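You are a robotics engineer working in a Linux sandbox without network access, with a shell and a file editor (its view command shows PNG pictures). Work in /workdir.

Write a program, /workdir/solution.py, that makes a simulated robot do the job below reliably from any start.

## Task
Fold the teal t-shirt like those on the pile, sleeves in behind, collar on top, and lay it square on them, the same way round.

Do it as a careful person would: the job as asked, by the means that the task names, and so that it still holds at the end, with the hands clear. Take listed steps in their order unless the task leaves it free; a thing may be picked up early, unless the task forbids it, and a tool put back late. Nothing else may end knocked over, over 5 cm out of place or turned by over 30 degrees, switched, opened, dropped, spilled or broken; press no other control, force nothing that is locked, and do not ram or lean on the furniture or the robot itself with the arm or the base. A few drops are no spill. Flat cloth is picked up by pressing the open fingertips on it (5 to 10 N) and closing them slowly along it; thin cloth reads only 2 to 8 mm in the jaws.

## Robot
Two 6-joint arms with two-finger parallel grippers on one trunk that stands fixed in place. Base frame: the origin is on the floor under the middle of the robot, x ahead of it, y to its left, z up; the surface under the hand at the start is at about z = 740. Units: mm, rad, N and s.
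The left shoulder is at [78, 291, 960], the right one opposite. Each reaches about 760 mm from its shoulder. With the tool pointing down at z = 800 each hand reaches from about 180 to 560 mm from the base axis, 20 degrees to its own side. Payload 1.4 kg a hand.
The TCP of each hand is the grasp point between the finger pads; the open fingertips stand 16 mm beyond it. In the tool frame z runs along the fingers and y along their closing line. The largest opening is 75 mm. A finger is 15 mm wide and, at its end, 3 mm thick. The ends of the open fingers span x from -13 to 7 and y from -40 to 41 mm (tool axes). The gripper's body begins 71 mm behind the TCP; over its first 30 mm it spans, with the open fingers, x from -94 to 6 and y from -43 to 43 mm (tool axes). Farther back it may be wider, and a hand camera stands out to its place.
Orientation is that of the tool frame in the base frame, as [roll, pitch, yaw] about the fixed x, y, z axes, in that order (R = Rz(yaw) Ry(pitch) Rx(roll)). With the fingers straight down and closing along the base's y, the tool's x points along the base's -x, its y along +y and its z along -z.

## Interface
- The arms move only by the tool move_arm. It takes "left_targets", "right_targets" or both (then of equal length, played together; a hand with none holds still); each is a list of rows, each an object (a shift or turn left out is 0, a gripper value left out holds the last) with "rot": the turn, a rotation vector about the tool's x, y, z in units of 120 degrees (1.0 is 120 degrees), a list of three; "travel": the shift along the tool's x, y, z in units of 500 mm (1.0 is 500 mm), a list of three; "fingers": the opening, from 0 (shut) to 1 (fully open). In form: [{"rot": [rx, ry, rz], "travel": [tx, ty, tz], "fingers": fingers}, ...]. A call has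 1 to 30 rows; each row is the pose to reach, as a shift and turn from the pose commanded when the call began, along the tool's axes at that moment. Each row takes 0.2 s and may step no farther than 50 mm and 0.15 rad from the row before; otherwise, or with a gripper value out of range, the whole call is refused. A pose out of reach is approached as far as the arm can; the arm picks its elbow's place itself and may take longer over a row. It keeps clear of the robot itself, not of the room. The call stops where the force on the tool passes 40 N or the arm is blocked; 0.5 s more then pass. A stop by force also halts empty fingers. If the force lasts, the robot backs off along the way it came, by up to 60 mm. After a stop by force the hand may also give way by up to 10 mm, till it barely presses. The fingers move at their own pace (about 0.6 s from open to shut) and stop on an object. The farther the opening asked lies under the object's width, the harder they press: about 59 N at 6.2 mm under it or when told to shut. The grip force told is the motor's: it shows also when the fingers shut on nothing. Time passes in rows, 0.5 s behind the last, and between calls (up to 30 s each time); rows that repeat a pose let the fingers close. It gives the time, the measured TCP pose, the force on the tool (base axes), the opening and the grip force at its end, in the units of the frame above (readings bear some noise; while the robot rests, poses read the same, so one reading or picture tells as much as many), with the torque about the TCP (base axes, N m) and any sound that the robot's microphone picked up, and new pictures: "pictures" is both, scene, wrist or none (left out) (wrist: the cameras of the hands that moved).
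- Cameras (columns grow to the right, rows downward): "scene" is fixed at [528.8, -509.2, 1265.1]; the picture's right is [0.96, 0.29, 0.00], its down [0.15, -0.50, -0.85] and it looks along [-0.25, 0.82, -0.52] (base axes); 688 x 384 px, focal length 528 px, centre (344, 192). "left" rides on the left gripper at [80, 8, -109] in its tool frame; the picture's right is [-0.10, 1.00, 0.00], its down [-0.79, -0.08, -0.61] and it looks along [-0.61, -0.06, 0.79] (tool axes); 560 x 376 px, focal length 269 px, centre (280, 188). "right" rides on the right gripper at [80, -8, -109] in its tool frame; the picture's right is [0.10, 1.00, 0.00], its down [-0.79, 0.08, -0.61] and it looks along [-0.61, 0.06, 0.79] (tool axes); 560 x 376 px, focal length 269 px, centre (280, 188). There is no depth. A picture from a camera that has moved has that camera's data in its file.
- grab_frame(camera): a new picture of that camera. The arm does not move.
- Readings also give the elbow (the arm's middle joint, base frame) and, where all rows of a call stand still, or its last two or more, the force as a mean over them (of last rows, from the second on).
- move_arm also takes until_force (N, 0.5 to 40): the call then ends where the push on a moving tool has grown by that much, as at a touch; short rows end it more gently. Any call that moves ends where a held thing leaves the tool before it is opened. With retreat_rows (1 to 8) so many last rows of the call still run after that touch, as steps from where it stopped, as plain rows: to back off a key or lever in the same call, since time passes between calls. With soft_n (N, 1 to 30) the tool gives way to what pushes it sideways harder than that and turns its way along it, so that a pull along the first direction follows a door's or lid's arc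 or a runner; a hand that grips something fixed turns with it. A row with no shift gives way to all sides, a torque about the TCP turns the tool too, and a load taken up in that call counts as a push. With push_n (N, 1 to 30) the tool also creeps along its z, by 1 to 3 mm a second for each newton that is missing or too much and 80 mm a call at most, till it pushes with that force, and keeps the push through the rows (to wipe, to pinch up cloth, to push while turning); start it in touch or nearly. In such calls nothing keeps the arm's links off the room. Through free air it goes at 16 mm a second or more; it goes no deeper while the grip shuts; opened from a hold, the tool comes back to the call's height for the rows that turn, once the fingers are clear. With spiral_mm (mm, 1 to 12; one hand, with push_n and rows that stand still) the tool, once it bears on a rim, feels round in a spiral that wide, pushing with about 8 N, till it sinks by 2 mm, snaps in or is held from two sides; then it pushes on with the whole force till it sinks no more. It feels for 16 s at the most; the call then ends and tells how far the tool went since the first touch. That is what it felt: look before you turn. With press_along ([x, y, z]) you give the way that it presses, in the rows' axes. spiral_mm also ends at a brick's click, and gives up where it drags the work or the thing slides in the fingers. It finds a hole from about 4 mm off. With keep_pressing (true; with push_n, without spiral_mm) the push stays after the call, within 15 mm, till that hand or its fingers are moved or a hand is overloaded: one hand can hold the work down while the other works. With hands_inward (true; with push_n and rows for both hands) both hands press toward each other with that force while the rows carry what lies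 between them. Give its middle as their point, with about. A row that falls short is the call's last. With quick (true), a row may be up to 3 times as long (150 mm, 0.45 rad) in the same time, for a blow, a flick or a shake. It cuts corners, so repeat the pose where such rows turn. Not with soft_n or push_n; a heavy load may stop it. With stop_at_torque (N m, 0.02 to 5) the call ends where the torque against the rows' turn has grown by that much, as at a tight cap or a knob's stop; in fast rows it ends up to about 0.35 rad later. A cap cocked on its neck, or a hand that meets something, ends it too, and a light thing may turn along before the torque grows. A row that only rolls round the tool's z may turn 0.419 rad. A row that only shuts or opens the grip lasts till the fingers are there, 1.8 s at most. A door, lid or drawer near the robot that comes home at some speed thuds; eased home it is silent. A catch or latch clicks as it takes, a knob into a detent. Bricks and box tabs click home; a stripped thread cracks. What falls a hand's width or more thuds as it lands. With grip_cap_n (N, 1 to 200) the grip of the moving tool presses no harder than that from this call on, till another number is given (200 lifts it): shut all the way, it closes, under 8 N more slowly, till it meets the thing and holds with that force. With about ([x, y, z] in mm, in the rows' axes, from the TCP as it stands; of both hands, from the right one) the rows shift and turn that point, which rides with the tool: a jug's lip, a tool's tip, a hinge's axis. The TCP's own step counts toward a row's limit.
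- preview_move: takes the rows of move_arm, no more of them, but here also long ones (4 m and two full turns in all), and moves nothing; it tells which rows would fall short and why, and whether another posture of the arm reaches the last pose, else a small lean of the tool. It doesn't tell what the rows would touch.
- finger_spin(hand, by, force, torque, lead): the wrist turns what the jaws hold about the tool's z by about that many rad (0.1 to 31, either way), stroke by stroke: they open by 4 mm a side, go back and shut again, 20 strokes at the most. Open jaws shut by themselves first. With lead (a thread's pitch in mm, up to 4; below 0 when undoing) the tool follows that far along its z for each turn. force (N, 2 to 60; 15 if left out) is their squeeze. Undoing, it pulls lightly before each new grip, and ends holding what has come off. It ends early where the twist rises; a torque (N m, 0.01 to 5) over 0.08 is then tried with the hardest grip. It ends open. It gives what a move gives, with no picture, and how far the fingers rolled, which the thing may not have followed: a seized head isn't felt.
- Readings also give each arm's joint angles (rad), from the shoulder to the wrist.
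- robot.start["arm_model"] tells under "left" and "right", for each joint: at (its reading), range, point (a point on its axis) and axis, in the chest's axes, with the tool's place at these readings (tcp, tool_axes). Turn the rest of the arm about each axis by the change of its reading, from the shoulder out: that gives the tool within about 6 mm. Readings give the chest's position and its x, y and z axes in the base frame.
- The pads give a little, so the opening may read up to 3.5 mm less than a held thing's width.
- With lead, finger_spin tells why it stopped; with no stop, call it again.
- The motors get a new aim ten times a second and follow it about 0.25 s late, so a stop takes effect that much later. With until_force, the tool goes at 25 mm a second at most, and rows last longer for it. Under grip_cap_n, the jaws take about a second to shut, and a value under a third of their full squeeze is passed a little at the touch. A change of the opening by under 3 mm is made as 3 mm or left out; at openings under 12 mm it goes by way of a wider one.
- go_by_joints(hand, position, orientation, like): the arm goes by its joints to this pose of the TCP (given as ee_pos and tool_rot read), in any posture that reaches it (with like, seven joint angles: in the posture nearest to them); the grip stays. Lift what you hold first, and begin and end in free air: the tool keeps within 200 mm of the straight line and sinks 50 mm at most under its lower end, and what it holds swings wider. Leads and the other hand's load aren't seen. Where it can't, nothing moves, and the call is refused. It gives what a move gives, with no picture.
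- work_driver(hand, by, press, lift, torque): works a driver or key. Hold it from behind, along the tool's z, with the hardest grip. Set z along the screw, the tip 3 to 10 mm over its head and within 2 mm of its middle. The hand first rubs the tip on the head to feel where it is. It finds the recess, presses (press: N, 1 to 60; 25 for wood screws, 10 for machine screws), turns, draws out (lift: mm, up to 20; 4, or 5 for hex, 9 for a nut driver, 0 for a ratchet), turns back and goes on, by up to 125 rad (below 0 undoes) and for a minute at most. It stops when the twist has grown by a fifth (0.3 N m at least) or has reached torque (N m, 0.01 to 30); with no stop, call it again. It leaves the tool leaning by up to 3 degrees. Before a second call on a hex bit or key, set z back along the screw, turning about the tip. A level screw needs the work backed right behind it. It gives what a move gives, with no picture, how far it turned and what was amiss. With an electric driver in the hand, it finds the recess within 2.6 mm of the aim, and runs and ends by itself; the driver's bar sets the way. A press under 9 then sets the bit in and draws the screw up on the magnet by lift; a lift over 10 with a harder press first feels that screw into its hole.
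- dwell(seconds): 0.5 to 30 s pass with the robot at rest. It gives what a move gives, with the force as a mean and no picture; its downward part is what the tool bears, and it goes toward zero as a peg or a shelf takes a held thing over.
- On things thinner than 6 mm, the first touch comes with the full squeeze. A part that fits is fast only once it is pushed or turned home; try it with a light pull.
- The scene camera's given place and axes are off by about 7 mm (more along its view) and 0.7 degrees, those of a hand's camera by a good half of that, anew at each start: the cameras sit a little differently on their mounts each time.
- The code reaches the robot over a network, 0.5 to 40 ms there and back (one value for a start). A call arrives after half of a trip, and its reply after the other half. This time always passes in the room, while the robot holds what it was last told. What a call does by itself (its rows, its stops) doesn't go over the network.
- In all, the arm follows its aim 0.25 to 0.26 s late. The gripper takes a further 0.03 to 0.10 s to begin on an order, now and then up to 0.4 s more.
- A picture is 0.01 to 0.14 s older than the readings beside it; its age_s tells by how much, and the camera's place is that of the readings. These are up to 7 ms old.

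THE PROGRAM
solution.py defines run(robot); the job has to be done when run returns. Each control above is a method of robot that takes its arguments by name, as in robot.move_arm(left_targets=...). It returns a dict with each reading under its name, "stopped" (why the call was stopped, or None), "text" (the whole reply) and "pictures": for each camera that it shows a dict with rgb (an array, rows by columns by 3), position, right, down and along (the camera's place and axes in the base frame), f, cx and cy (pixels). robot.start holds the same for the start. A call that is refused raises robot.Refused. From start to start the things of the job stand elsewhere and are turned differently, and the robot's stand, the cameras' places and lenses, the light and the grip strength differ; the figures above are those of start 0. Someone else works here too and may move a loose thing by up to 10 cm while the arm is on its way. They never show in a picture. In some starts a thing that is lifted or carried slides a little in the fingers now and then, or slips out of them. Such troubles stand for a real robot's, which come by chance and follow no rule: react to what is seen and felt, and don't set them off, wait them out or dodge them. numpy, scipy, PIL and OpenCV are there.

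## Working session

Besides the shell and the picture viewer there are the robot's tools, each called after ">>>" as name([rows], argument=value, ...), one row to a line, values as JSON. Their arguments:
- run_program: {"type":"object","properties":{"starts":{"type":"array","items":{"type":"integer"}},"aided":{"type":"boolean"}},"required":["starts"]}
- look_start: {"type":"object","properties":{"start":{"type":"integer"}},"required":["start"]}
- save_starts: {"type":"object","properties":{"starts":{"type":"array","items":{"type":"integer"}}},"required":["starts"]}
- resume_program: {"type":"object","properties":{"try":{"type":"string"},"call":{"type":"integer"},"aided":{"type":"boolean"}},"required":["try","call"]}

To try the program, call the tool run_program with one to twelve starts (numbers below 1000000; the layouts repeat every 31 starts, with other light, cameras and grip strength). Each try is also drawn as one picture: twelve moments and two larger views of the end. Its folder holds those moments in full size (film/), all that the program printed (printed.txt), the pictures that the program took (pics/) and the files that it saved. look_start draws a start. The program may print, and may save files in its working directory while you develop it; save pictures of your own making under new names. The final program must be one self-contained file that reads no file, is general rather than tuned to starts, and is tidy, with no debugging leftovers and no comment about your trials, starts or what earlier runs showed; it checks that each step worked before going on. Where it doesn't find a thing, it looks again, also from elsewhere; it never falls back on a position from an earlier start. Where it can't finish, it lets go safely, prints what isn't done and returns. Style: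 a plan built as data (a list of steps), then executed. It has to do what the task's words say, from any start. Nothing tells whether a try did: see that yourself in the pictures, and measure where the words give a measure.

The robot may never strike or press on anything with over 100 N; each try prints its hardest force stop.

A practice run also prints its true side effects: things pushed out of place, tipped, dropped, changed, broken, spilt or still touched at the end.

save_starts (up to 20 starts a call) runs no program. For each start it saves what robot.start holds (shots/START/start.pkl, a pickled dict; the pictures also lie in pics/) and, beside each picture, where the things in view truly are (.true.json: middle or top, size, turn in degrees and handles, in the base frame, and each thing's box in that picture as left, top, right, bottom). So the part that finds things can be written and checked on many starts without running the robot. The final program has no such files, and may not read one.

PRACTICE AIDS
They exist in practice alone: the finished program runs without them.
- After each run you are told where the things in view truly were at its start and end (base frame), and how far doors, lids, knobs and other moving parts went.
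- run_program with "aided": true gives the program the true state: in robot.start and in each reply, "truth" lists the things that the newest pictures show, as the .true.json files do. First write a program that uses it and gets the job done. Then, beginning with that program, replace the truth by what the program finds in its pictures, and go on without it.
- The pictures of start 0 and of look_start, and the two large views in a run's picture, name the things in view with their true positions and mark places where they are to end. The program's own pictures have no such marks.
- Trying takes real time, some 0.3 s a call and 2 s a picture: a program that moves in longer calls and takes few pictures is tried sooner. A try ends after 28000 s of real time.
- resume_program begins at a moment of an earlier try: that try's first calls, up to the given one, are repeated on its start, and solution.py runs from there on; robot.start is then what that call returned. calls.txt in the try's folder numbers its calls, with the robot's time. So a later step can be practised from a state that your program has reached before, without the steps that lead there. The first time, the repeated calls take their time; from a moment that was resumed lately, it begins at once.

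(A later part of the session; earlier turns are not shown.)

```bash
cd /workdir && ls && cat mk.py && wc -l p*.py && cat p1_arm.py
```

```text
col.py
coldata.pkl
colfit.py
colfit2.py
colfit3.py
cp.py
crop.py
cv.py
dbg.py
dry.py
e10.py
e11.py
e12.py
e13.py
e14.py
e15.py
e16.py
e17.py
e18.py
e19.py
e2.py
e20.py
e21.py
e22.py
e23.py
e24.py
e25.py
e26.py
e27.py
e28.py
e29.py
e3.py
e4.py
e5.py
e6.py
e7.py
e8.py
e9.py
f14.py
f16.py
f18.py
f25.py
f5.py
f8.py
ff.py
fit1.pkl
fit2.pkl
fs.py
ft.py
gg.py
gv.py
gw.py
h1.py
kin.py
ld.py
lg.sh
lib0.py
lib1.py
log.txt
m2.py
mk.py
mont.py
old_p4_049.txt
old_p4_055.txt
old_p4_058.txt
old_p5_058.txt
old_p5_060.txt
old_p5_061.txt
ov.py
p1_arm.py
p2_eye.py
p3_move.py
p4_push.py
p5_job.py
pics
rect.py
runs
shots
sl.py
solution.py
sq.py
start0
t1.py
t2.py
t3.py
t4.py
t5.py
top.py
tp.sh
tv.py
u1.py
u2.py
v0.py
v1.py
v2.py
v3.py
v4.py
v5.py
v6.py
w1.py
w2.py
w3.py
w4.py
w5.py
w6.py
w7.py
w8.py
x1.py
x2.py
x3.py
x4.py
x5.py
x6.py
x7.py
x8.py
y1.py
y2.py
y3.py
y4.py
z1.py
z10.py
z11.py
z12.py
z13.py
z14.py
z2.py
z3.py
z4.py
z5.py
z6.py
z7.py
z8.py
z9.py
#!/usr/bin/env python3
# mk.py final | [nopics] [last=N] [x=extra.py] [RUNGLOB:STEP ...]
import sys,glob,zlib,base64
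src=''.join(open(f).read() for f in sorted(glob.glob('/workdir/p[0-9]_*.py')));a=sys.argv[1:]
if 'final' not in a:
    st=[base64.b64encode(zlib.compress(open(f,'rb').read())).decode() for x in a if ':' in x for f in glob.glob('/workdir/runs/%s/state%s.pkl'%tuple(x.split(':')))]
    last=[x[5:] for x in a if x.startswith('last=')]
    src+=''.join(open(x[2:]).read() for x in a if x.startswith('x='))
    src+='\nSTATES=%r\nPICS=%r\nLAST=%s\n'%(st,'nopics' not in a,last[0] if last else None)+open('/workdir/dbg.py').read();print(len(st),'states')
compile(src,'s','exec');open('/workdir/solution.py','w').write(src)
  248 p1_arm.py
  369 p2_eye.py
  115 p3_move.py
  119 p4_push.py
  466 p5_job.py
 1317 total
"""Fold a t-shirt like those on the pile and lay it square on them.

The shirt lies face up. Each fold is made by pinching the fold line with both hands, lifting it and
laying it down over the hanging flap, which so ends up behind. As only the right hand reaches the
pile, that hand slides the folded shirt ahead and pushes the pile in front of it. Both hands draw the
shirt onto the pile by its folded edge, and the right hand pushes the pile back to its place.

Units are mm and degrees. A hand's pose is [x, y, z, yaw, tilt, roll]: the place of its fingertips,
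its heading, and how far the fingers lean toward that heading and to the left of it.
On a shirt, u runs from the hem to the collar and v from its middle line to the left.
"""
from collections import namedtuple
from contextlib import suppress
from itertools import accumulate

import cv2
import numpy as np
from scipy.optimize import least_squares
from scipy.spatial.transform import Rotation

TABLE = 740.0
UP = np.array([0.0, 0.0, 1.0])
HANDS = ('left', 'right')


class Trouble(Exception):
    """A step did not work and can't be put right."""


# ---------------------------------------------------------------- geometry

def toward(angle):
    return np.array([np.cos(np.radians(angle)), np.sin(np.radians(angle)), 0.0])


def bearing(vector):
    return np.degrees(np.arctan2(vector[1], vector[0]))


def wrap(angle):
    return (angle + 180) % 360 - 180


def turn(rotation_vector):
    return Rotation.from_rotvec(np.radians(rotation_vector)).as_matrix()


def turn_between(start, end):
    return np.degrees(Rotation.from_matrix(end @ start.T).as_rotvec())


class Frame(namedtuple('Frame', 'x y angle')):
    """Axes u and v that lie on the table."""

    def at(self, u, v=0.0, height=0.0):
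        return np.array([self.x, self.y, TABLE + height]) + u * toward(self.angle) + v * toward(self.angle + 90)

    def axes(self):
        return np.array([toward(self.angle)[:2], toward(self.angle + 90)[:2]])

    def to_world(self, points):
        return np.asarray(points) @ self.axes() + [self.x, self.y]

    def to_local(self, points):
        return (np.asarray(points)[..., :2] - [self.x, self.y]) @ self.axes().T


# ---------------------------------------------------------------- the arms' build

ARM_BASE = {'left': np.array([60.0, 300.0, 960.0]), 'right': np.array([60.0, -300.0, 960.0])}
UPPER_ARM, FOREARM, ELBOW_KINK, WRIST_LINK = 264.0, 252.2, 0.24, 74.0
FINGERTIP = np.array([-3.0, 0.0, 16.0])
WRIST = np.array([-44.0, 0.0, -166.4])
CAMERA = np.array([80.0, 0.0, -109.0])
FINGERS_DOWN = np.diag([-1.0, 1.0, -1.0])
# Balls that cover an arm: link (tool, wrist, forearm, upper arm), centre in the link's axes, radius.
BALLS = np.array([
    [0, -4, 37, 1, 22], [0, -4, -37, 1, 22], [0, -81, 52, -60, 26], [0, -81, -52, -60, 26],
    [0, -1, 59, -54, 19], [0, -1, -59, -54, 19], [0, -43, 0, -155, 43], [0, 90, 0, -121, 21],
    [1, -3, 0, -9, 46], [1, -66, 0, -4, 49], [1, -2, 0, -69, 61],
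    [2, -8, 0, 221, 55], [2, -24, 0, 163, 46], [2, -51, 0, 25, 93], [3, 3, 0, 172, 55]], float)
HAND_BALLS = 11
CLEARANCE = 15.0


def pose_at(point, yaw, tilt=0.0, roll=0.0):
    return np.r_[point, yaw, tilt, roll].astype(float)


def raised(poses, height):
    return {hand: pose + np.r_[height * UP, 0, 0, 0] for hand, pose in poses.items()}


def apart(poses, distance):
    """The poses shifted each to its hand's own side."""
    return {hand: pose + [0, np.sign(ARM_BASE[hand][1]) * distance, 0, 0, 0, 0] for hand, pose in poses.items()}


def tool_of(pose):
    """The TCP and the tool's axes for a pose."""
    axes = Rotation.from_euler('ZXY', [pose[3], pose[5], -pose[4]], degrees=True).as_matrix() @ FINGERS_DOWN
    return pose[:3] - axes @ FINGERTIP, axes


def pose_of(tcp, axes):
    yaw, roll, pitch = Rotation.from_matrix(axes @ FINGERS_DOWN).as_euler('ZXY', degrees=True)
    return pose_at(tcp + axes @ FINGERTIP, yaw, -pitch, roll)


class Posture:
    """How an arm stands when its tool is at a given place."""

    def __init__(self, hand, tcp, axes):
        wrist, base = tcp + axes @ WRIST, ARM_BASE[hand]
        out = toward(bearing(wrist - base))
        across = np.array([-out[1], out[0], 0.0])

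        def link(origin, lean):
            sin, cos = np.sin(lean), np.cos(lean)
            return np.array([out * cos - UP * sin, across, out * sin + UP * cos, origin]).T

        pitch = np.arctan2(axes[:, 2] @ out, axes[2, 2]) % (2 * np.pi)
        last = link(wrist, pitch)
        shoulder, knuckle = base + 20 * out, wrist - WRIST_LINK * last[:, 2]
        span = knuckle - shoulder
        length = np.linalg.norm(span)
        bend = np.arccos(np.clip((length ** 2 - UPPER_ARM ** 2 - FOREARM ** 2) / (2 * UPPER_ARM * FOREARM), -1, 1))
        lean = np.arctan2(span @ out, span[2]) - np.arctan2(FOREARM * np.sin(bend), UPPER_ARM + FOREARM * np.cos(bend))
        upper = link(shoulder, lean)
        elbow = shoulder + UPPER_ARM * upper[:, 2]
        spin = np.arctan2(np.linalg.det([last[:, 0], axes[:, 0], axes[:, 2]]), last[:, 0] @ axes[:, 0])
        self.links = np.array([np.c_[axes, tcp], last, link(elbow, lean + bend), upper])
        self.joints = [(UP, base), (across, shoulder), (across, elbow), (across, knuckle),
                       (last[:, 0], wrist), (axes[:, 2], wrist)]
        self.slack = min(UPPER_ARM + FOREARM - length, 200 * min(
            lean + 1.5, 3.05 - bend - ELBOW_KINK, 1.536 - abs(pitch - lean - bend - ELBOW_KINK),
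            1.53 - abs(np.arcsin(axes[:, 2] @ across)), 2.06 - abs(spin)))

    def balls(self):
        return np.einsum('kij,kj->ki', self.links[BALLS[:, 0].astype(int)], np.c_[BALLS[:, 1:4], np.ones(len(BALLS))])


def clearances(poses):
    """Room left to the joints' ends, the trunk, the table and the other arm."""
    room, balls, radius = [], [], BALLS[:, 4]
    for hand, pose in poses.items():
        posture = Posture(hand, *tool_of(pose))
        balls.append(posture.balls())
        x, y, z = balls[-1][:HAND_BALLS].T
        outside = np.c_[x - 154, abs(y) - 427, z - 854]
        beam = np.linalg.norm(np.maximum(outside, 0), axis=1) + np.minimum(outside.max(1), 0)
        column = np.linalg.norm([x - 44, abs(y) - 300, np.maximum(z - 968, 0)], axis=0) - 63
        room += [posture.slack, (np.minimum(beam, column) - radius[:HAND_BALLS]).min(),
                 (z - radius[:HAND_BALLS])[2:].min() - TABLE + 40]
    if len(balls) == 2:
        room.append((np.linalg.norm(balls[0][:, None] - balls[1], axis=-1) - radius - radius[:, None]).min() + 11)
    return np.array(room)


def make_room(poses, others, shift=False, guess=None, level=False):
    """The nearest poses that leave room, and the change made.

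    The hands are turned; with shift they are also moved, and with level they keep their roll."""
    hands = list(poses)
    wanted = np.array([poses[hand] for hand in hands])
    first = 0 if shift else 3
    weights = np.tile([0.03, 0.03, 0.03, 0.2, 0.1, 3.0 if level else 0.15][first:], len(hands))

    def changed(change):
        return dict(zip(hands, wanted + np.pad(change.reshape(len(hands), -1), ((0, 0), (first, 0)))))

    def lack(change):
        return np.minimum(clearances({**others, **changed(change)}) - CLEARANCE, 0)

    change = np.zeros(len(weights))
    if lack(change).any():
        offset = 5.0  # keeps the solver's first steps from being tiny
        change = least_squares(lambda x: np.r_[weights * (x - offset), lack(x - offset)],
                               (change if guess is None else guess) + offset,
                               xtol=1e-3, ftol=1e-3, max_nfev=30).x - offset
    return changed(change), change


# ---------------------------------------------------------------- how far the readings are off

SEAT_SHIFT, SEAT_TURN = 2.6, 0.2


def _swing(axis, pivot, point):
    return np.r_[np.radians(np.cross(axis, point - pivot)), axis]


def _slide(direction):
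    return np.r_[direction, 0.0, 0.0, 0.0]


def error_modes(hand, tcp, axes, point, camera=False):
    """Ways in which an arm differs from its readings, each at its usual size.

    A column tells how a point that rides on the tool shifts and turns. The first is the arm's flex
    under its own weight; then come offsets of the joints and the base, slow drifts across the table,
    and the seat of the camera."""
    joints = Posture(hand, tcp, axes).joints
    home = ARM_BASE[hand] + [420.0, 0.0, -170.0]
    home_joints = Posture(hand, home, FINGERS_DOWN).joints

    def flex(index, load):
        axis, pivot = joints[index]
        return _swing(axis, pivot, point) * (np.cross(UP, load - pivot) @ axis) / 300

    mass = tcp - 100 * axes[:, 2]
    modes = [0.56 * flex(1, joints[2][1]) + 0.33 * flex(2, mass) + 1.08 * flex(3, mass) + 2.34 * flex(4, mass)
             + _swing(np.array([0.0, -0.5, 0.0]), ARM_BASE[hand], point) + _slide([2.0, 0.0, -2.0])]
    modes += [0.35 * flex(3, mass), 0.5 * flex(4, mass)]
    for size, joint, at_home in zip((0.4, 0.4, 0.3, 2.2, 2.0, 2.0), joints, home_joints):
        modes.append(size * (_swing(*joint, point) - _slide(_swing(*at_home, home)[:3])))
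    for axis in np.eye(3):
        modes += [3 * _slide(axis), 0.3 * _swing(axis, ARM_BASE[hand], point), 0.3 * _swing(axis, tcp, point)]
        for distance in (tcp - [420.0, 0.0, 950.0]) / 200:
            modes += [0.12 * distance * _swing(axis, tcp, point), 1.2 * distance * _slide(axis)]
    modes += [camera * SEAT_SHIFT * _slide(axis) for axis in axes.T]
    modes += [camera * SEAT_TURN * _swing(axis, point, point) for axis in axes.T]
    return np.array(modes).T


MODES = 42
SCENE_MODES = np.diag([5.0, 5.0, 5.0, 0.45, 0.45, 0.45])
UNKNOWNS = {'left': slice(0, MODES), 'right': slice(MODES, 2 * MODES), 'scene': slice(2 * MODES, 2 * MODES + 6)}


class Calibration:
    """A Gaussian belief about the errors of both arms and of the scene camera."""

    def __init__(self):
        self.mean = np.zeros(2 * MODES + 6)
        self.precision = np.eye(len(self.mean))
        for flex in (0, MODES):
            self.mean[flex], self.precision[flex, flex] = 1.0, 50.0

    def observe(self, jacobian, values, noise):
        self.precision = self.precision + jacobian.T @ jacobian / noise ** 2
        self.mean = self.mean + np.linalg.solve(self.precision, jacobian.T @ (values - jacobian @ self.mean) / noise ** 2)

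    def adjust(self, hand, pose, sign):
        """The true pose for one that is read (sign 1), or the reading for a true one (sign -1)."""
        tcp, axes = tool_of(pose)
        error = sign * error_modes(hand, tcp, axes, tcp) @ self.mean[UNKNOWNS[hand]]
        return pose_of(tcp + error[:3], turn(error[3:]) @ axes)
```

```bash
cd /workdir && cat p2_eye.py
```

```text
# ---------------------------------------------------------------- pictures

FLOWER_U, FLOWER_AREA = 323.6, 3950.0
LEAF = np.array([-54.6, -11.0])
FINGER_ENDS = np.array([[5.2, -39.4, 16.0], [5.2, 39.4, 16.0]])


class View:
    """One picture, reduced to the cloth's edges against the wood and to the colours of its print."""

    def __init__(self, name, reply):
        picture = reply['pictures'][name]
        self.name = name
        self.place = np.array(picture['position'], float)
        self.axes = Rotation.from_matrix(np.array([picture[key] for key in ('right', 'down', 'along')]).T).as_matrix()
        self.focal, self.centre = picture['f'], np.array([picture['cx'], picture['cy']])
        self.modes = SCENE_MODES if name == 'scene' else error_modes(name, *read_tool(reply, name), self.place, True)
        red, green, blue = cv2.GaussianBlur(picture['rgb'].astype('f4'), (0, 0), 1.0).transpose(2, 0, 1)
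        self._find_edges(red, green, blue)
        self._find_print(red, green, blue)
        self.fingertips = None
        if name != 'scene' and reply[name + '_finger_gap'] > 74:
            self.fingertips = self._find_fingertips(picture['rgb'], *read_tool(reply, name))

    def _rays(self, pixels):
        return np.c_[(pixels + 0.5 - self.centre) / self.focal, np.ones(len(pixels))]

    def _find_edges(self, red, green, blue):
        cool = (green + blue) / 2 - red
        share = 2 * cool / (red + green + blue + 15)
        teal = (share > 0.2) & (green > 0.8 * blue) & (blue > 0.7 * green)
        wood = (share < -0.14) & (green > 1.08 * blue) & (red > green)
        rims = cv2.findContours((cool > 0).astype('u1'), cv2.RETR_LIST, cv2.CHAIN_APPROX_NONE)[0]
        pixels = np.vstack([np.zeros((0, 2), int)] + [rim[::3, 0] for rim in rims if len(rim) > 40])
        pixels = pixels[((pixels > 4) & (pixels < np.array(cool.shape[::-1]) - 5)).all(1)]

        def sample(image, at):
            return image[np.rint(at[:, 1]).astype(int), np.rint(at[:, 0]).astype(int)]

        slope = np.stack([sample(part, pixels) for part in np.gradient(cool)[::-1]], 1)
        steep = np.linalg.norm(slope, axis=1) + 1e-6
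        inward = slope / steep[:, None]
        good = sample(teal, pixels + 4 * inward) & sample(wood, pixels - 4 * inward) & (steep > 2)
        pixels = pixels - inward * np.clip(sample(cool, pixels) / steep, 0, 1.5)[:, None]
        self.edge_rays = self._rays(pixels[good])
        outward = np.c_[-inward[good], (inward[good] * self.edge_rays[:, :2]).sum(1)]
        self.edge_normals = outward / np.linalg.norm(outward, axis=1)[:, None]

    def _find_print(self, red, green, blue):
        total = red + green + blue + 15
        pink = ((red - green) / total > 0.015) & ((blue - green) / total > -0.02)
        pink = cv2.morphologyEx(pink.astype('u1'), cv2.MORPH_OPEN, np.ones((3, 3)))
        leafy = ((green - blue) / total > 0.045) & ((green - red) / total > -0.012) & (red > 0.95 * blue)
        grey = np.ptp([red, green, blue], axis=0) < 0.09 * total
        self.blooms, self.prints = [], []
        for rim in cv2.findContours(pink, cv2.RETR_EXTERNAL, cv2.CHAIN_APPROX_NONE)[0]:
            if len(rim) < 40:
                continue
            self.blooms.append(self._rays(rim[:, 0]))
            bloom = cv2.drawContours(np.zeros_like(pink), [rim], 0, 1, -1)
            light = np.median(green[bloom > 0])
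            reach = cv2.distanceTransform(1 - bloom, cv2.DIST_L2, 3) < 0.4 * np.ptp(rim[:, 0], axis=0).max()
            labels = cv2.connectedComponents((leafy & (green > 0.7 * light)).astype('u1'))[1]
            near = labels[reach & (labels > 0)]
            if not len(near):
                continue
            leaf = labels == np.bincount(near).argmax()
            around = cv2.dilate(bloom | leaf, np.ones((9, 9))) > 0
            border = around[[0, -1]].any() or around[:, [0, -1]].any()
            if not border and (around & grey & (green < 0.55 * light)).sum() < 5:
                self.prints.append((self.blooms[-1], self._rays(np.argwhere(leaf)[:, ::-1])))

    def _find_fingertips(self, rgb, tcp, axes):
        """Where the open fingers' ends seem to lie in the tool's x and y, or None."""
        seat, into_tool, found = (self.place - tcp) @ axes, axes.T @ self.axes, []
        for end in FINGER_ENDS:
            ray = (end - seat) @ into_tool
            left, top = np.rint(ray[:2] / ray[2] * self.focal + self.centre).astype(int) - 24
            window = cv2.resize(rgb[top:top + 49, left:left + 49].astype('f4'), None, fx=3, fy=3)
            colour = np.ptp(cv2.GaussianBlur(window, (0, 0), 1.5), axis=2)
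            grey = cv2.morphologyEx((colour < 0.55 * np.median(colour[:40])).astype('u1'), cv2.MORPH_OPEN, np.ones((7, 7)))
            count, labels, sizes, _ = cv2.connectedComponentsWithStats(grey)
            if count < 2:
                return None
            rows, columns = np.nonzero(labels == 1 + sizes[1:, cv2.CC_STAT_AREA].argmax())
            apex = (np.array([[columns[rows < rows.min() + 6].mean(), rows.min()]]) - 1) / 3 + [left, top]
            ray = into_tool @ self._rays(apex)[0]
            found.append(seat[:2] + ray[:2] * (end[2] - seat[2]) / ray[2])
        return np.array(found)

    def corrected(self, calibration):
        return self.moved(self.modes @ calibration.mean[UNKNOWNS[self.name]])

    def moved(self, error):
        return self.place + error[:3], turn(error[3:]) @ self.axes

    def flowers(self, calibration, height):
        """The flowers that show whole, taken to lie at this height: their rays and the frames they stand for."""
        place, axes = self.corrected(calibration)
        found = []
        for rim, leaf in self.prints:
            bloom = cv2.moments(cast(place, rim @ axes.T, TABLE + height)[0].astype('f4'))
            if not 0.6 < bloom['m00'] / FLOWER_AREA < 1.5:
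                continue
            middle = np.array([bloom['m10'], bloom['m01']]) / bloom['m00']
            points, depth = cast(place, leaf @ axes.T, TABLE + height)
            leaf = np.average(points, axis=0, weights=depth ** 3)
            if not 0.8 < np.linalg.norm(leaf - middle) / np.linalg.norm(LEAF) < 1.2:
                continue
            rays = (np.c_[[middle, leaf], [TABLE + height] * 2] - place) @ axes
            angle = wrap(bearing(leaf - middle) - bearing(LEAF))
            found.append((rays / rays[:, 2:], Frame(*(middle - FLOWER_U * toward(angle)[:2]), angle)))
        return found


def seat_cameras(calibration, views):
    """Learns how the hands' cameras sit from where they show the fingertips."""
    for hand in HANDS:
        seen = [view.fingertips for view in views if view.name == hand and view.fingertips is not None]
        if len(seen) < 3:
            continue
        rays = np.repeat(FINGER_ENDS - CAMERA, 2, 0)
        shifts = np.c_[np.tile(np.eye(2), (2, 1)), -rays[range(4), [0, 1, 0, 1]] / rays[:, 2]]
        jacobian = np.zeros((4, len(calibration.mean)))
        jacobian[:, UNKNOWNS[hand]][:, -6:] = np.c_[SEAT_SHIFT * shifts, SEAT_TURN * np.radians(np.cross(rays, shifts))]
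        calibration.observe(jacobian, (FINGER_ENDS[:, :2] - np.median(seen, axis=0)).ravel(), 0.8)


def read_tool(reply, hand):
    return np.array(reply[hand + '_ee_pos'], float), Rotation.from_euler('xyz', reply[hand + '_tool_rot']).as_matrix()


def cast(place, rays, level):
    """Where rays from a place meet a level, and their depth there."""
    depth = (level - place[2]) / np.minimum(rays[:, 2], -1e-3)
    return place[:2] + depth[:, None] * rays[:, :2], depth


# ---------------------------------------------------------------- the shirt's shape

BODY_HALF, CREASE = 166.5, 90.0
SLEEVE = [(262.6, 166.3), (247.3, 203.5), (335.7, 260.0), (345.7, 250.6), (401.7, 152.4)]
COLLAR = [(436.5, 66.0), (449.6, 53.0), (441.0, 41.0), (435.5, 20.0)]
NECK_U, COLLAR_U, SHOULDER_SLOPE = 434.0, 446.0, 0.403
SIDES = LEFT, RIGHT = 1, -1

# How the shirt lies: which sides are folded behind, the u of its near end, how thick it is, how round its
# edges are, how high its print lies, and how far its near end and its print may be from where they are expected.
Lay = namedtuple('Lay', 'folded end thickness radius print_height end_doubt print_doubt')
FLAT = Lay((), 0.0, 4.0, 2.0, 4.0, 0.1, 6.0)
ONE_SIDE = {side: Lay((side,), 0.0, 10.0, 5.0, 14.0, 6.0, 4.0) for side in SIDES}
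STRIP = Lay(SIDES, 4.0, 16.0, 8.0, 22.0, 8.0, 3.0)
BUNDLE = Lay(SIDES, 208.0, 26.0, 11.0, 30.0, 20.0, 3.0)
PILE = Lay(SIDES, 217.0, 36.0, 8.0, 36.0, 8.0, 3.0)
ON_PILE = Lay(SIDES, 212.0, 62.0, 11.0, 64.0, 5.0, 2.0)


class Shape:
    """A shirt's outline on the table.

    Its numbers are the frame of the hem's middle and, for the left and the right side, the u of the
    near end and the crease's distance from the middle line at the near end and at the shoulder."""

    def __init__(self, lay, frame):
        self.lay = lay
        self.numbers = np.r_[frame, [lay.end, CREASE, CREASE] * 2].astype(float)
        self.match = 0.0

    def with_numbers(self, numbers):
        shape = Shape(self.lay, self.frame)
        shape.numbers = np.array(numbers)
        return shape

    def moved_to(self, frame):
        return self.with_numbers(np.r_[frame, self.numbers[3:]])

    def carried(self, start, end):
        """The shape, moved along with a frame that goes from start to end."""
        return self.moved_to(Frame(*end.to_world(start.to_local(self.frame.at(0))), self.frame.angle + end.angle - start.angle))

    @property
    def frame(self):
        return Frame(*self.numbers[:3])

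    def side(self, side):
        return self.numbers[3:6] if side == LEFT else self.numbers[6:9]

    def crease(self, side, u):
        end, near, far = self.side(side)
        return near + (far - near) * (u - end) / (428.0 - end)

    def outline(self):
        """Its corners, clockwise from the near left one."""
        halves = []
        for side in SIDES:
            end, near, far = self.side(side)
            if side in self.lay.folded:
                corners = [(end, near), (COLLAR[0][0] - SHOULDER_SLOPE * (far - COLLAR[0][1]), far)]
            else:
                corners = [(end, BODY_HALF)] + SLEEVE
            halves.append(np.array(corners + COLLAR) * [1, side])
        return self.frame.to_world(np.vstack([halves[0], [(NECK_U, 0.0)], halves[1][::-1]]))

    def marks(self):
        return self.frame.to_world([(FLOWER_U, 0.0), LEAF + (FLOWER_U, 0.0)])

    def middle(self):
        return self.frame.at((self.lay.end + COLLAR_U) / 2)[:2]

    def doubt(self):
        return np.r_[200.0, 200.0, 30.0, np.tile([self.lay.end_doubt, 20.0, 20.0], 2)]

    def plausible(self):
        """Whether its creases and its near end are about where this way of lying has them."""
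        ends = [self.side(side)[0] - self.lay.end for side in SIDES]
        creases = [crease - CREASE for side in self.lay.folded for crease in self.side(side)[1:]]
        return np.abs(ends + creases).max() < 45

    def box(self):
        """The frame at the middle of a shirt with both sides folded, along its creases; its length and width."""
        (left_end, left_near, left_far), (right_end, right_near, right_far) = self.side(LEFT), self.side(RIGHT)
        near = self.frame.at((left_end + right_end) / 2, (left_near - right_near) / 2)
        far = self.frame.at(COLLAR_U, (left_far - right_far) / 2)
        width = (left_near + left_far + right_near + right_far) / 2
        return Frame(*(near + far)[:2] / 2, bearing(far - near)), np.linalg.norm(far - near), width


def edge_points(view, place, axes, lay):
    """A view's edges as points of the outline, allowing for its thickness and roundness."""
    rays, normals = view.edge_rays @ axes.T, view.edge_normals @ axes.T
    level = TABLE + np.where(normals[:, 2] > 0, lay.thickness - lay.radius, lay.radius) + lay.radius * normals[:, 2]
    points, depth = cast(place, rays, level)
    flat = np.linalg.norm(normals[:, :2], axis=1)[:, None]
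    return points + normals[:, :2] / flat * lay.radius * (1 - flat), normals[:, :2] / flat, rays, depth


def nearest_edges(points, facing, outline):
    """For each point the nearest edge that faces the same way: its index, the place on it, its normal, the distance."""
    steps = np.roll(outline, -1, 0) - outline
    lengths = np.linalg.norm(steps, axis=1) + 1e-9
    normals = np.c_[-steps[:, 1], steps[:, 0]] / lengths[:, None]
    offsets = points[:, None] - outline
    along = np.clip((offsets * steps).sum(2) / lengths ** 2, 0, 1)
    distance = np.linalg.norm(offsets - along[..., None] * steps, axis=2) + 1e3 * (facing @ normals.T < 0.6)
    edge, each = distance.argmin(1), np.arange(len(points))
    return edge, along[each, edge], normals[edge], distance[each, edge]


def fit_shape(views, guess, calibration, others):
    """Fits a shape, and the cameras' errors with it, to the views. Gives the shape and the new calibration.

    Edges that belong to the other shapes are left out. The shape's match is the share of the edges
    near it that lie on its outline."""
    count, shared = len(guess.numbers), len(calibration.mean)
    own = np.tile([0.7, 0.7, 0.7, 0.15, 0.15, 0.15], len(views))
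    start = np.r_[guess.numbers, calibration.mean, 0 * own]
    prior = np.diag(np.r_[guess.doubt(), np.ones(shared), own] ** -2.0)
    belief = slice(count, count + shared)
    prior[belief, belief] = calibration.precision
    state, lay = start.copy(), guess.lay
    flowers = [view.flowers(calibration, lay.print_height) for view in views]
    usable = [clear_of(view, calibration, others) for view in views]
    for scale in (30, 20, 12, 8, 5, 3, 3, 2, 2, 2):
        shape = guess.with_numbers(state[:count])
        outline, marks = shape.outline(), shape.marks()
        nudged = [shape.with_numbers(shape.numbers + 0.01 * step) for step in np.eye(count)]
        outline_slope = np.stack([other.outline() - outline for other in nudged], -1) / 0.01
        marks_slope = np.stack([other.marks() - marks for other in nudged], -1) / 0.01
        hessian, gradient, gaps = prior.copy(), prior @ (state - start), []
        for index, view in enumerate(views):
            columns = np.r_[np.arange(shared)[UNKNOWNS[view.name]] + count, count + shared + 6 * index + np.arange(6)]
            modes = np.c_[view.modes, np.eye(6)]
            place, axes = view.moved(modes @ state[columns])
            points, facing, rays, depth = (part[usable[index]] for part in edge_points(view, place, axes, lay))
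            edge, along, normals, gap = nearest_edges(points, facing, outline)
            gaps.append(gap)
            misses = ((points - outline[edge]) * normals).sum(1)
            along = along[:, None, None]
            slopes = (1 - along) * outline_slope[edge] + along * np.roll(outline_slope, -1, 0)[edge]
            noise = np.hypot(1.5 * depth / view.focal * np.linalg.norm(rays, axis=1) / -rays[:, 2], 2 + lay.radius / 2)
            weights = (gap < max(3 * scale, 15)) / (noise ** 2 * (1 + (gap / max(scale, lay.radius / 2)) ** 2))
            for flower, frame in flowers[index]:
                if np.linalg.norm(frame.at(FLOWER_U)[:2] - marks[0]) < 70:
                    flower = np.repeat(flower @ axes.T, 2, 0)
                    seen, far = cast(place, flower, TABLE + lay.print_height)
                    rays, depth = np.r_[rays, flower], np.r_[depth, far]
                    normals, misses = np.r_[normals, np.eye(2), np.eye(2)], np.r_[misses, (seen[::2] - marks).ravel()]
                    slopes = np.r_[slopes, np.repeat(marks_slope, 2, 0)]
                    weights = np.r_[weights, [lay.print_doubt ** -2.0] * 4]
            shifts = np.c_[normals, -(normals * rays[:, :2]).sum(1) / rays[:, 2]]
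            by_camera = np.c_[shifts, np.radians(np.cross(depth[:, None] * rays, shifts))]
            jacobian = np.c_[-np.einsum('ni,nik->nk', normals, slopes), by_camera @ modes]
            columns = np.r_[np.arange(count), columns]
            hessian[np.ix_(columns, columns)] += jacobian.T @ (weights[:, None] * jacobian)
            gradient[columns] += jacobian.T @ (weights * misses)
        state -= np.linalg.solve(hessian, gradient)
    shape, gaps = guess.with_numbers(state[:count]), np.concatenate(gaps)
    shape.match = (gaps < 6 + lay.radius / 2).sum() / ((gaps < 120).sum() + 10)
    learned = Calibration()
    learned.mean, learned.precision = state[belief], np.linalg.inv(np.linalg.inv(hessian)[belief, belief])
    return shape, learned


def clear_of(view, calibration, shapes):
    """Which of a view's edges are near enough to use and belong to none of these shapes."""
    place, axes = view.corrected(calibration)
    rays = view.edge_rays @ axes.T
    clear = rays[:, 2] < -0.3 * np.linalg.norm(rays, axis=1)
    for shape in shapes:
        points, facing = edge_points(view, place, axes, shape.lay)[:2]
        clear &= nearest_edges(points, facing, shape.outline())[3] > 18
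    return clear


def edges_in_place(views, shape, calibration, others, slack=12.0):
    """Whether most of the edges in these views lie on the shape's outline."""
    gaps = []
    for view in views:
        clear = clear_of(view, calibration, others)
        points, facing = edge_points(view, *view.corrected(calibration), shape.lay)[:2]
        gaps += list(nearest_edges(points[clear], facing[clear], shape.outline())[3])
    return len(gaps) > 30 and np.median(gaps) < slack


def flower_in_place(views, shape, calibration):
    """Whether one of these views shows a good part of the shape's flower where it should be."""
    for view in views:
        place, axes = view.corrected(calibration)
        for rays in view.blooms:
            rim = cast(place, rays @ axes.T, TABLE + shape.lay.print_height)[0]
            large = cv2.contourArea(rim.astype('f4')) > 0.3 * FLOWER_AREA
            if large and np.linalg.norm(rim - shape.marks()[0], axis=1).max() < 64:
                return True
    return False


def flower_height(views, shape, calibration):
    """How high above the table these views show the shape's flower; as expected unless two of them show it."""
    equations = []
    for view in views:
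        place, axes = view.corrected(calibration)
        for rays, frame in view.flowers(calibration, shape.lay.print_height):
            if np.linalg.norm(frame.at(FLOWER_U)[:2] - shape.marks()[0]) < 70:
                slope = (axes @ rays[0])[:2] / (axes @ rays[0])[2]
                equations += list(np.c_[np.eye(2), -slope, place[:2] + slope * (TABLE - place[2])])
    if len(equations) < 4:
        return shape.lay.print_height
    equations = np.array(equations)
    return np.linalg.lstsq(equations[:, :3], equations[:, 3], rcond=None)[0][2]


def with_near_corners(shape, views, calibration):
    """The folded shape with each near corner as the hand over it sees it, as the lower half may stand out farther on."""
    shape = shape.with_numbers(shape.numbers)
    for view in views:
        side = SIDES[HANDS.index(view.name)]
        corner = shape.side(side)
        points, facing = edge_points(view, *view.corrected(calibration), shape.lay)[:2]
        u, v = (shape.frame.to_local(points) * [1, side]).T
        ahead, outward = (facing @ shape.frame.axes().T * [1, side]).T
        on_end = (ahead < -0.7) & (abs(u - corner[0]) < 22) & (abs(v - corner[1] + 35) < 22)
        if on_end.sum() > 2:
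            corner[0] = np.median(u[on_end])
        on_side = (outward > 0.7) & (abs(u - corner[0] - 22) < 14) & (abs(v - corner[1] + 5) < 28)
        if on_side.sum() > 2:
            corner[1] = np.median(v[on_side])
    return shape
```

```bash
cd /workdir && cat p3_move.py p4_push.py
```

```text
# ---------------------------------------------------------------- moving

ROW_SHIFT, ROW_TURN, ROWS_PER_CALL = 49.0, 8.45, 30
HOVER, FULL_GAP = 22.0, 75.0


class Arms:
    """Moves the hands through true poses, allowing for the arms' errors and for how they trail."""

    def __init__(self, robot):
        self.robot, self.reply = robot, robot.start
        self.calibration = Calibration()
        self.command = {hand: self.reading(hand) for hand in HANDS}
        self.lag = {hand: np.zeros(6) for hand in HANDS}

    def reading(self, hand):
        return pose_of(*read_tool(self.reply, hand))

    def pose(self, hand):
        return self.calibration.adjust(hand, self.reading(hand), 1)

    def gap(self, hand):
        return self.reply[hand + '_finger_gap']

    def views(self):
        return [View(name, self.reply) for name in self.reply.get('pictures') or {}]

    def trim(self, hands):
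        """Takes the hands' present lag behind their command into the moves that follow."""
        for hand in hands:
            self.lag[hand] = self.reading(hand) - self.command[hand]

    def others(self, hands):
        return {hand: pose for hand, pose in self.command.items() if hand not in hands}

    def move(self, *keys, step=25.0, shift=False, level=False, hold=0, **options):
        """Goes through the keys, each a pose for the same hands. Tells whether it got to the last."""
        hands = list(keys[0])
        others, change = self.others(hands), None
        path, last = [{hand: self.command[hand] for hand in hands}], self.command
        for key in keys:
            key = {hand: self.calibration.adjust(hand, key[hand], -1) - self.lag[hand] for hand in hands}
            key = make_room(key, others, shift, level=level)[0]
            ways = np.array([key[hand] - last[hand] for hand in hands])
            count = int(max(np.linalg.norm(ways[:, :3], axis=1).max() / step, np.linalg.norm(ways[:, 3:], axis=1).max() / 7.5)) + 1
            for share in np.arange(1, count + 1) / count:
                poses = {hand: last[hand] + share * way for hand, way in zip(hands, ways)}
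                poses, change = make_room(poses, others, shift, change, level)
                path += split_step(path[-1], poses)
            last = key
        return self.play(path[1:] + path[-1:] * hold, **options)

    def grip(self, hands, opening, **options):
        return self.play([{hand: self.command[hand] for hand in hands}], fingers=opening, **options)

    def play(self, path, fingers=None, pictures=None, **options):
        for first in range(0, len(path), ROWS_PER_CALL):
            part = path[first:first + ROWS_PER_CALL]
            call = {hand + '_targets': [row(self.command[hand], poses[hand], fingers) for poses in part] for hand in part[0]}
            if pictures and first + ROWS_PER_CALL >= len(path):
                call['pictures'] = pictures
            self.reply = self.robot.move_arm(**call, **options)
            if self.reply['stopped'] or 'out of reach' in self.reply['text']:
                self.command.update({hand: self.reading(hand) for hand in part[0]})
                return False
            self.command.update(part[-1])
        return True

    def travel(self, *keys, **options):
        """A move through free air, which may give way to the robot itself."""
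        for hand in keys[0]:
            self.lag[hand] = np.zeros(6)
        return self.move(*keys, step=45.0, shift=True, **options)

    def set_down(self, poses, depth):
        """Presses the fingertips on these places by aiming so deep below them."""
        self.move(raised(poses, HOVER), step=14.0, level=True, hold=1)
        self.trim(poses)
        return self.move(raised(poses, -depth), step=14.0, level=True, hold=1)

    def let_go(self, hands, back=30.0, rise=90.0):
        """Opens the fingers a little and draws them out of the cloth along their length."""
        self.grip(hands, min(1.0, max(0.3, *(self.gap(hand) / FULL_GAP for hand in hands))))
        drawn = {}
        for hand in hands:
            pose = self.calibration.adjust(hand, self.command[hand] + self.lag[hand], 1)
            drawn[hand] = pose - np.r_[back * tool_of(pose)[1][:, 2], 0, 0, 0]
        self.move(drawn, step=20.0)
        self.move(raised(drawn, rise), step=40.0, shift=True)


def row(start, pose, fingers):
    (origin, axes), (tcp, turned) = tool_of(start), tool_of(pose)
    target = {'travel': ((tcp - origin) @ axes / 500).tolist(), 'rot': (turn_between(axes, turned) @ axes / 120).tolist()}
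    return target if fingers is None else {**target, 'fingers': float(fingers)}


def split_step(start, end):
    """The poses from start to end in steps that one row may take."""
    size = 0.0
    for hand in end:
        (origin, axes), (tcp, turned) = tool_of(start[hand]), tool_of(end[hand])
        size = max(size, np.linalg.norm(tcp - origin) / ROW_SHIFT, np.linalg.norm(turn_between(axes, turned)) / ROW_TURN)
    count = 1 if size < 1 else int(1.2 * size) + 1
    return [{hand: start[hand] + (end[hand] - start[hand]) * (index + 1) / count for hand in end} for index in range(count)]


def viewpoint(spot, yaw, distance=300.0, height=380.0):
    """The pose from which a hand's camera has a spot in the part of its picture that the fingers leave free."""
    pose = pose_at(np.zeros(3), yaw, np.degrees(np.arctan2(distance, height)) - 19)
    camera = np.r_[spot[:2], TABLE + height] - distance * toward(yaw)
    pose[:3] = camera - tool_of(pose)[1] @ (CAMERA - FINGERTIP)
    return pose


# ---------------------------------------------------------------- pushing the pile

# The pile slips along the fingers, so it only goes square to the face that is pushed, on a curve that
# depends on where the face is pushed. A face: that way, its distance from the middle, the tightest curve in degrees a mm.
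Face = namedtuple('Face', 'way depth bend')
FROM_RIGHT, FROM_LEFT, FROM_FAR = FACES = Face(90, 98.0, 0.3), Face(-90, 91.0, 0.3), Face(180, 122.0, 0.12)
HALF_SIZE, SPREAD, STANDOFF = np.array([118.0, 95.0]), 105.0, 30.0
# The right hand pushes the lowest shirt with the straight backs of its fingers, tips first. Where the wrist
# can't turn them square to the face, it pushes a short way with the shut fingers held aslant.
Pusher = namedtuple('Pusher', 'slant tilt opening longest')
PUSHERS = Pusher(0, -8, 1.0, 500), Pusher(-30, -14, 0.05, 110), Pusher(30, -14, 0.05, 110)


class Stroke(namedtuple('Stroke', 'start face length swing')):
    """A push of the pile along a steady curve."""

    def box(self, share=1.0):
        swing = share * self.swing
        chord = share * self.length * np.sinc(swing / 360) * toward(self.start.angle + self.face.way + swing / 2)
        return Frame(*(self.start.at(0) + chord)[:2], self.start.angle + swing)

    def shares(self):
        return np.linspace(0, 1, int(self.length / 25) + 2)

    def effort(self):
        return 0.4 + self.length / 300 + 0.4 * (self.swing / self.face.bend / (self.length + 1)) ** 4

    def fingers(self, pusher, share, off, aside, lean):
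        """The pushing hand's pose, tilted up to that lean where it has to be; None where it doesn't reach."""
        box = self.box(share)
        face = box._replace(angle=box.angle + self.face.way)
        point = face.at(-self.face.depth - off, aside - SPREAD ** 2 * np.radians(self.swing) / self.length)
        for tilt in np.arange(pusher.tilt, max(lean, off / 3) + 1, 4):
            pose = pose_at(point, wrap(face.angle + 180 + pusher.slant), tilt)
            if clearances({'right': pose}).min() > CLEARANCE:
                return pose
        return None

    def doable(self, lean):
        """The longest part of the stroke that the hand can make, its poses from standing off to standing off, its opening."""
        for pusher in PUSHERS:
            for aside in (0, -18, 18) if pusher.slant == 0 else (0,):
                poses, part = [self.fingers(pusher, 0, STANDOFF, aside, lean)], None
                for share in self.shares() if poses[0] is not None else ():
                    pushing, leaving = (self.fingers(pusher, share, off, aside, lean) for off in (0, STANDOFF))
                    if pushing is None or leaving is None or share * self.length > pusher.longest:
                        break
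                    poses.append(pushing)
                    if share == 1 or share * self.length > 70:
                        part = self._replace(length=share * self.length, swing=share * self.swing), poses + [leaving], pusher.opening
                if part:
                    return part
        return None


def ride(pose, following):
    """How far above its command the right hand pushes on its way from a pose to the following one.

    Joint friction holds it up while the arm stretches, and the pile's drag lifts it when it pushes toward its shoulder."""
    def outward(point):
        return (point - ARM_BASE['right'])[:2]

    start, end = (np.linalg.norm(outward(tcp + axes @ WRIST)) for tcp, axes in map(tool_of, (pose, following)))
    friction = 0.018 * (np.linalg.norm(outward(pose[:3])) - 215) * (1 if end >= start else -1) - 1
    return friction + 13 * max(0, np.cos(np.radians(pose[3] - bearing(outward(pose[:3]))))) ** 2


def miss(box, goal, tolerance):
    """How far a frame is from a goal, in units of the tolerance along it, across it and in heading."""
    return np.linalg.norm(np.r_[goal.to_local(box.at(0)), box.angle - goal.angle] / tolerance)


def room_between(one, other):
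    """The gap between two folded shirts with these middles, below zero where they overlap."""
    gaps = []
    for box, neighbour in ((one, other), (other, one)):
        corners = box.to_local(neighbour.to_world(HALF_SIZE * [(1, 1), (1, -1), (-1, -1), (-1, 1)]))
        gaps += list(np.maximum(corners.min(0), -corners.max(0)) - HALF_SIZE)
    return max(gaps)


def closing_strokes(start, goal, tolerance):
    """For each face that lies away from a goal, the stroke that ends nearest to the goal."""
    chord = start.to_local(goal.at(0))
    distance = np.linalg.norm(chord) + 1e-3
    weights = np.array([np.radians(distance / 2) / tolerance[0], 1 / tolerance[2]]) ** 2
    for face in FACES:
        course, most = wrap(bearing(chord) - face.way), face.bend * distance
        swing = np.clip(np.average([2 * course, goal.angle - start.angle], weights=weights), -most, most)
        if abs(course) < 60:
            yield Stroke(start, face, distance * np.cos(np.radians(course - swing / 2)) / np.sinc(swing / 360), swing)


def next_stroke(start, goal, tolerance, obstacle, lean):
    """The first stroke of the easiest way to a goal that keeps clear of the obstacle, as doable() gives it.

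    None where no stroke is of use."""
    def cost(strokes):
        return 2 * max(miss(strokes[-1].box(), goal, tolerance), 0.4) + sum(stroke.effort() for stroke in strokes)

    def clear(strokes):
        boxes = (stroke.box(share) for stroke in strokes for share in stroke.shares()[1:])
        return obstacle is None or all(room_between(box, obstacle) > 8 for box in boxes)

    ways = []
    for pull in [[]] + [[Stroke(start, FROM_FAR, length, swing)] for length in (40, 80, 120) for swing in (0, length * FROM_FAR.bend)]:
        box = pull[0].box() if pull else start
        curves = [Stroke(box, face, length, share * face.bend * length) for face in (FROM_RIGHT, FROM_LEFT)
                  for length in range(60, 340, 30) for share in np.linspace(-1, 1, 21)]
        ways += [pull + [last] for last in closing_strokes(box, goal, tolerance)]
        ways += [pull + [curve, last] for curve in curves for last in closing_strokes(curve.box(), goal, tolerance)]
    for strokes in filter(clear, sorted(ways, key=cost)[:400]):
        if cost(strokes) > 2 * miss(start, goal, tolerance):
            break
        if all(stroke.doable(lean) for stroke in strokes):
            return strokes[0].doable(lean)
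    return None
```

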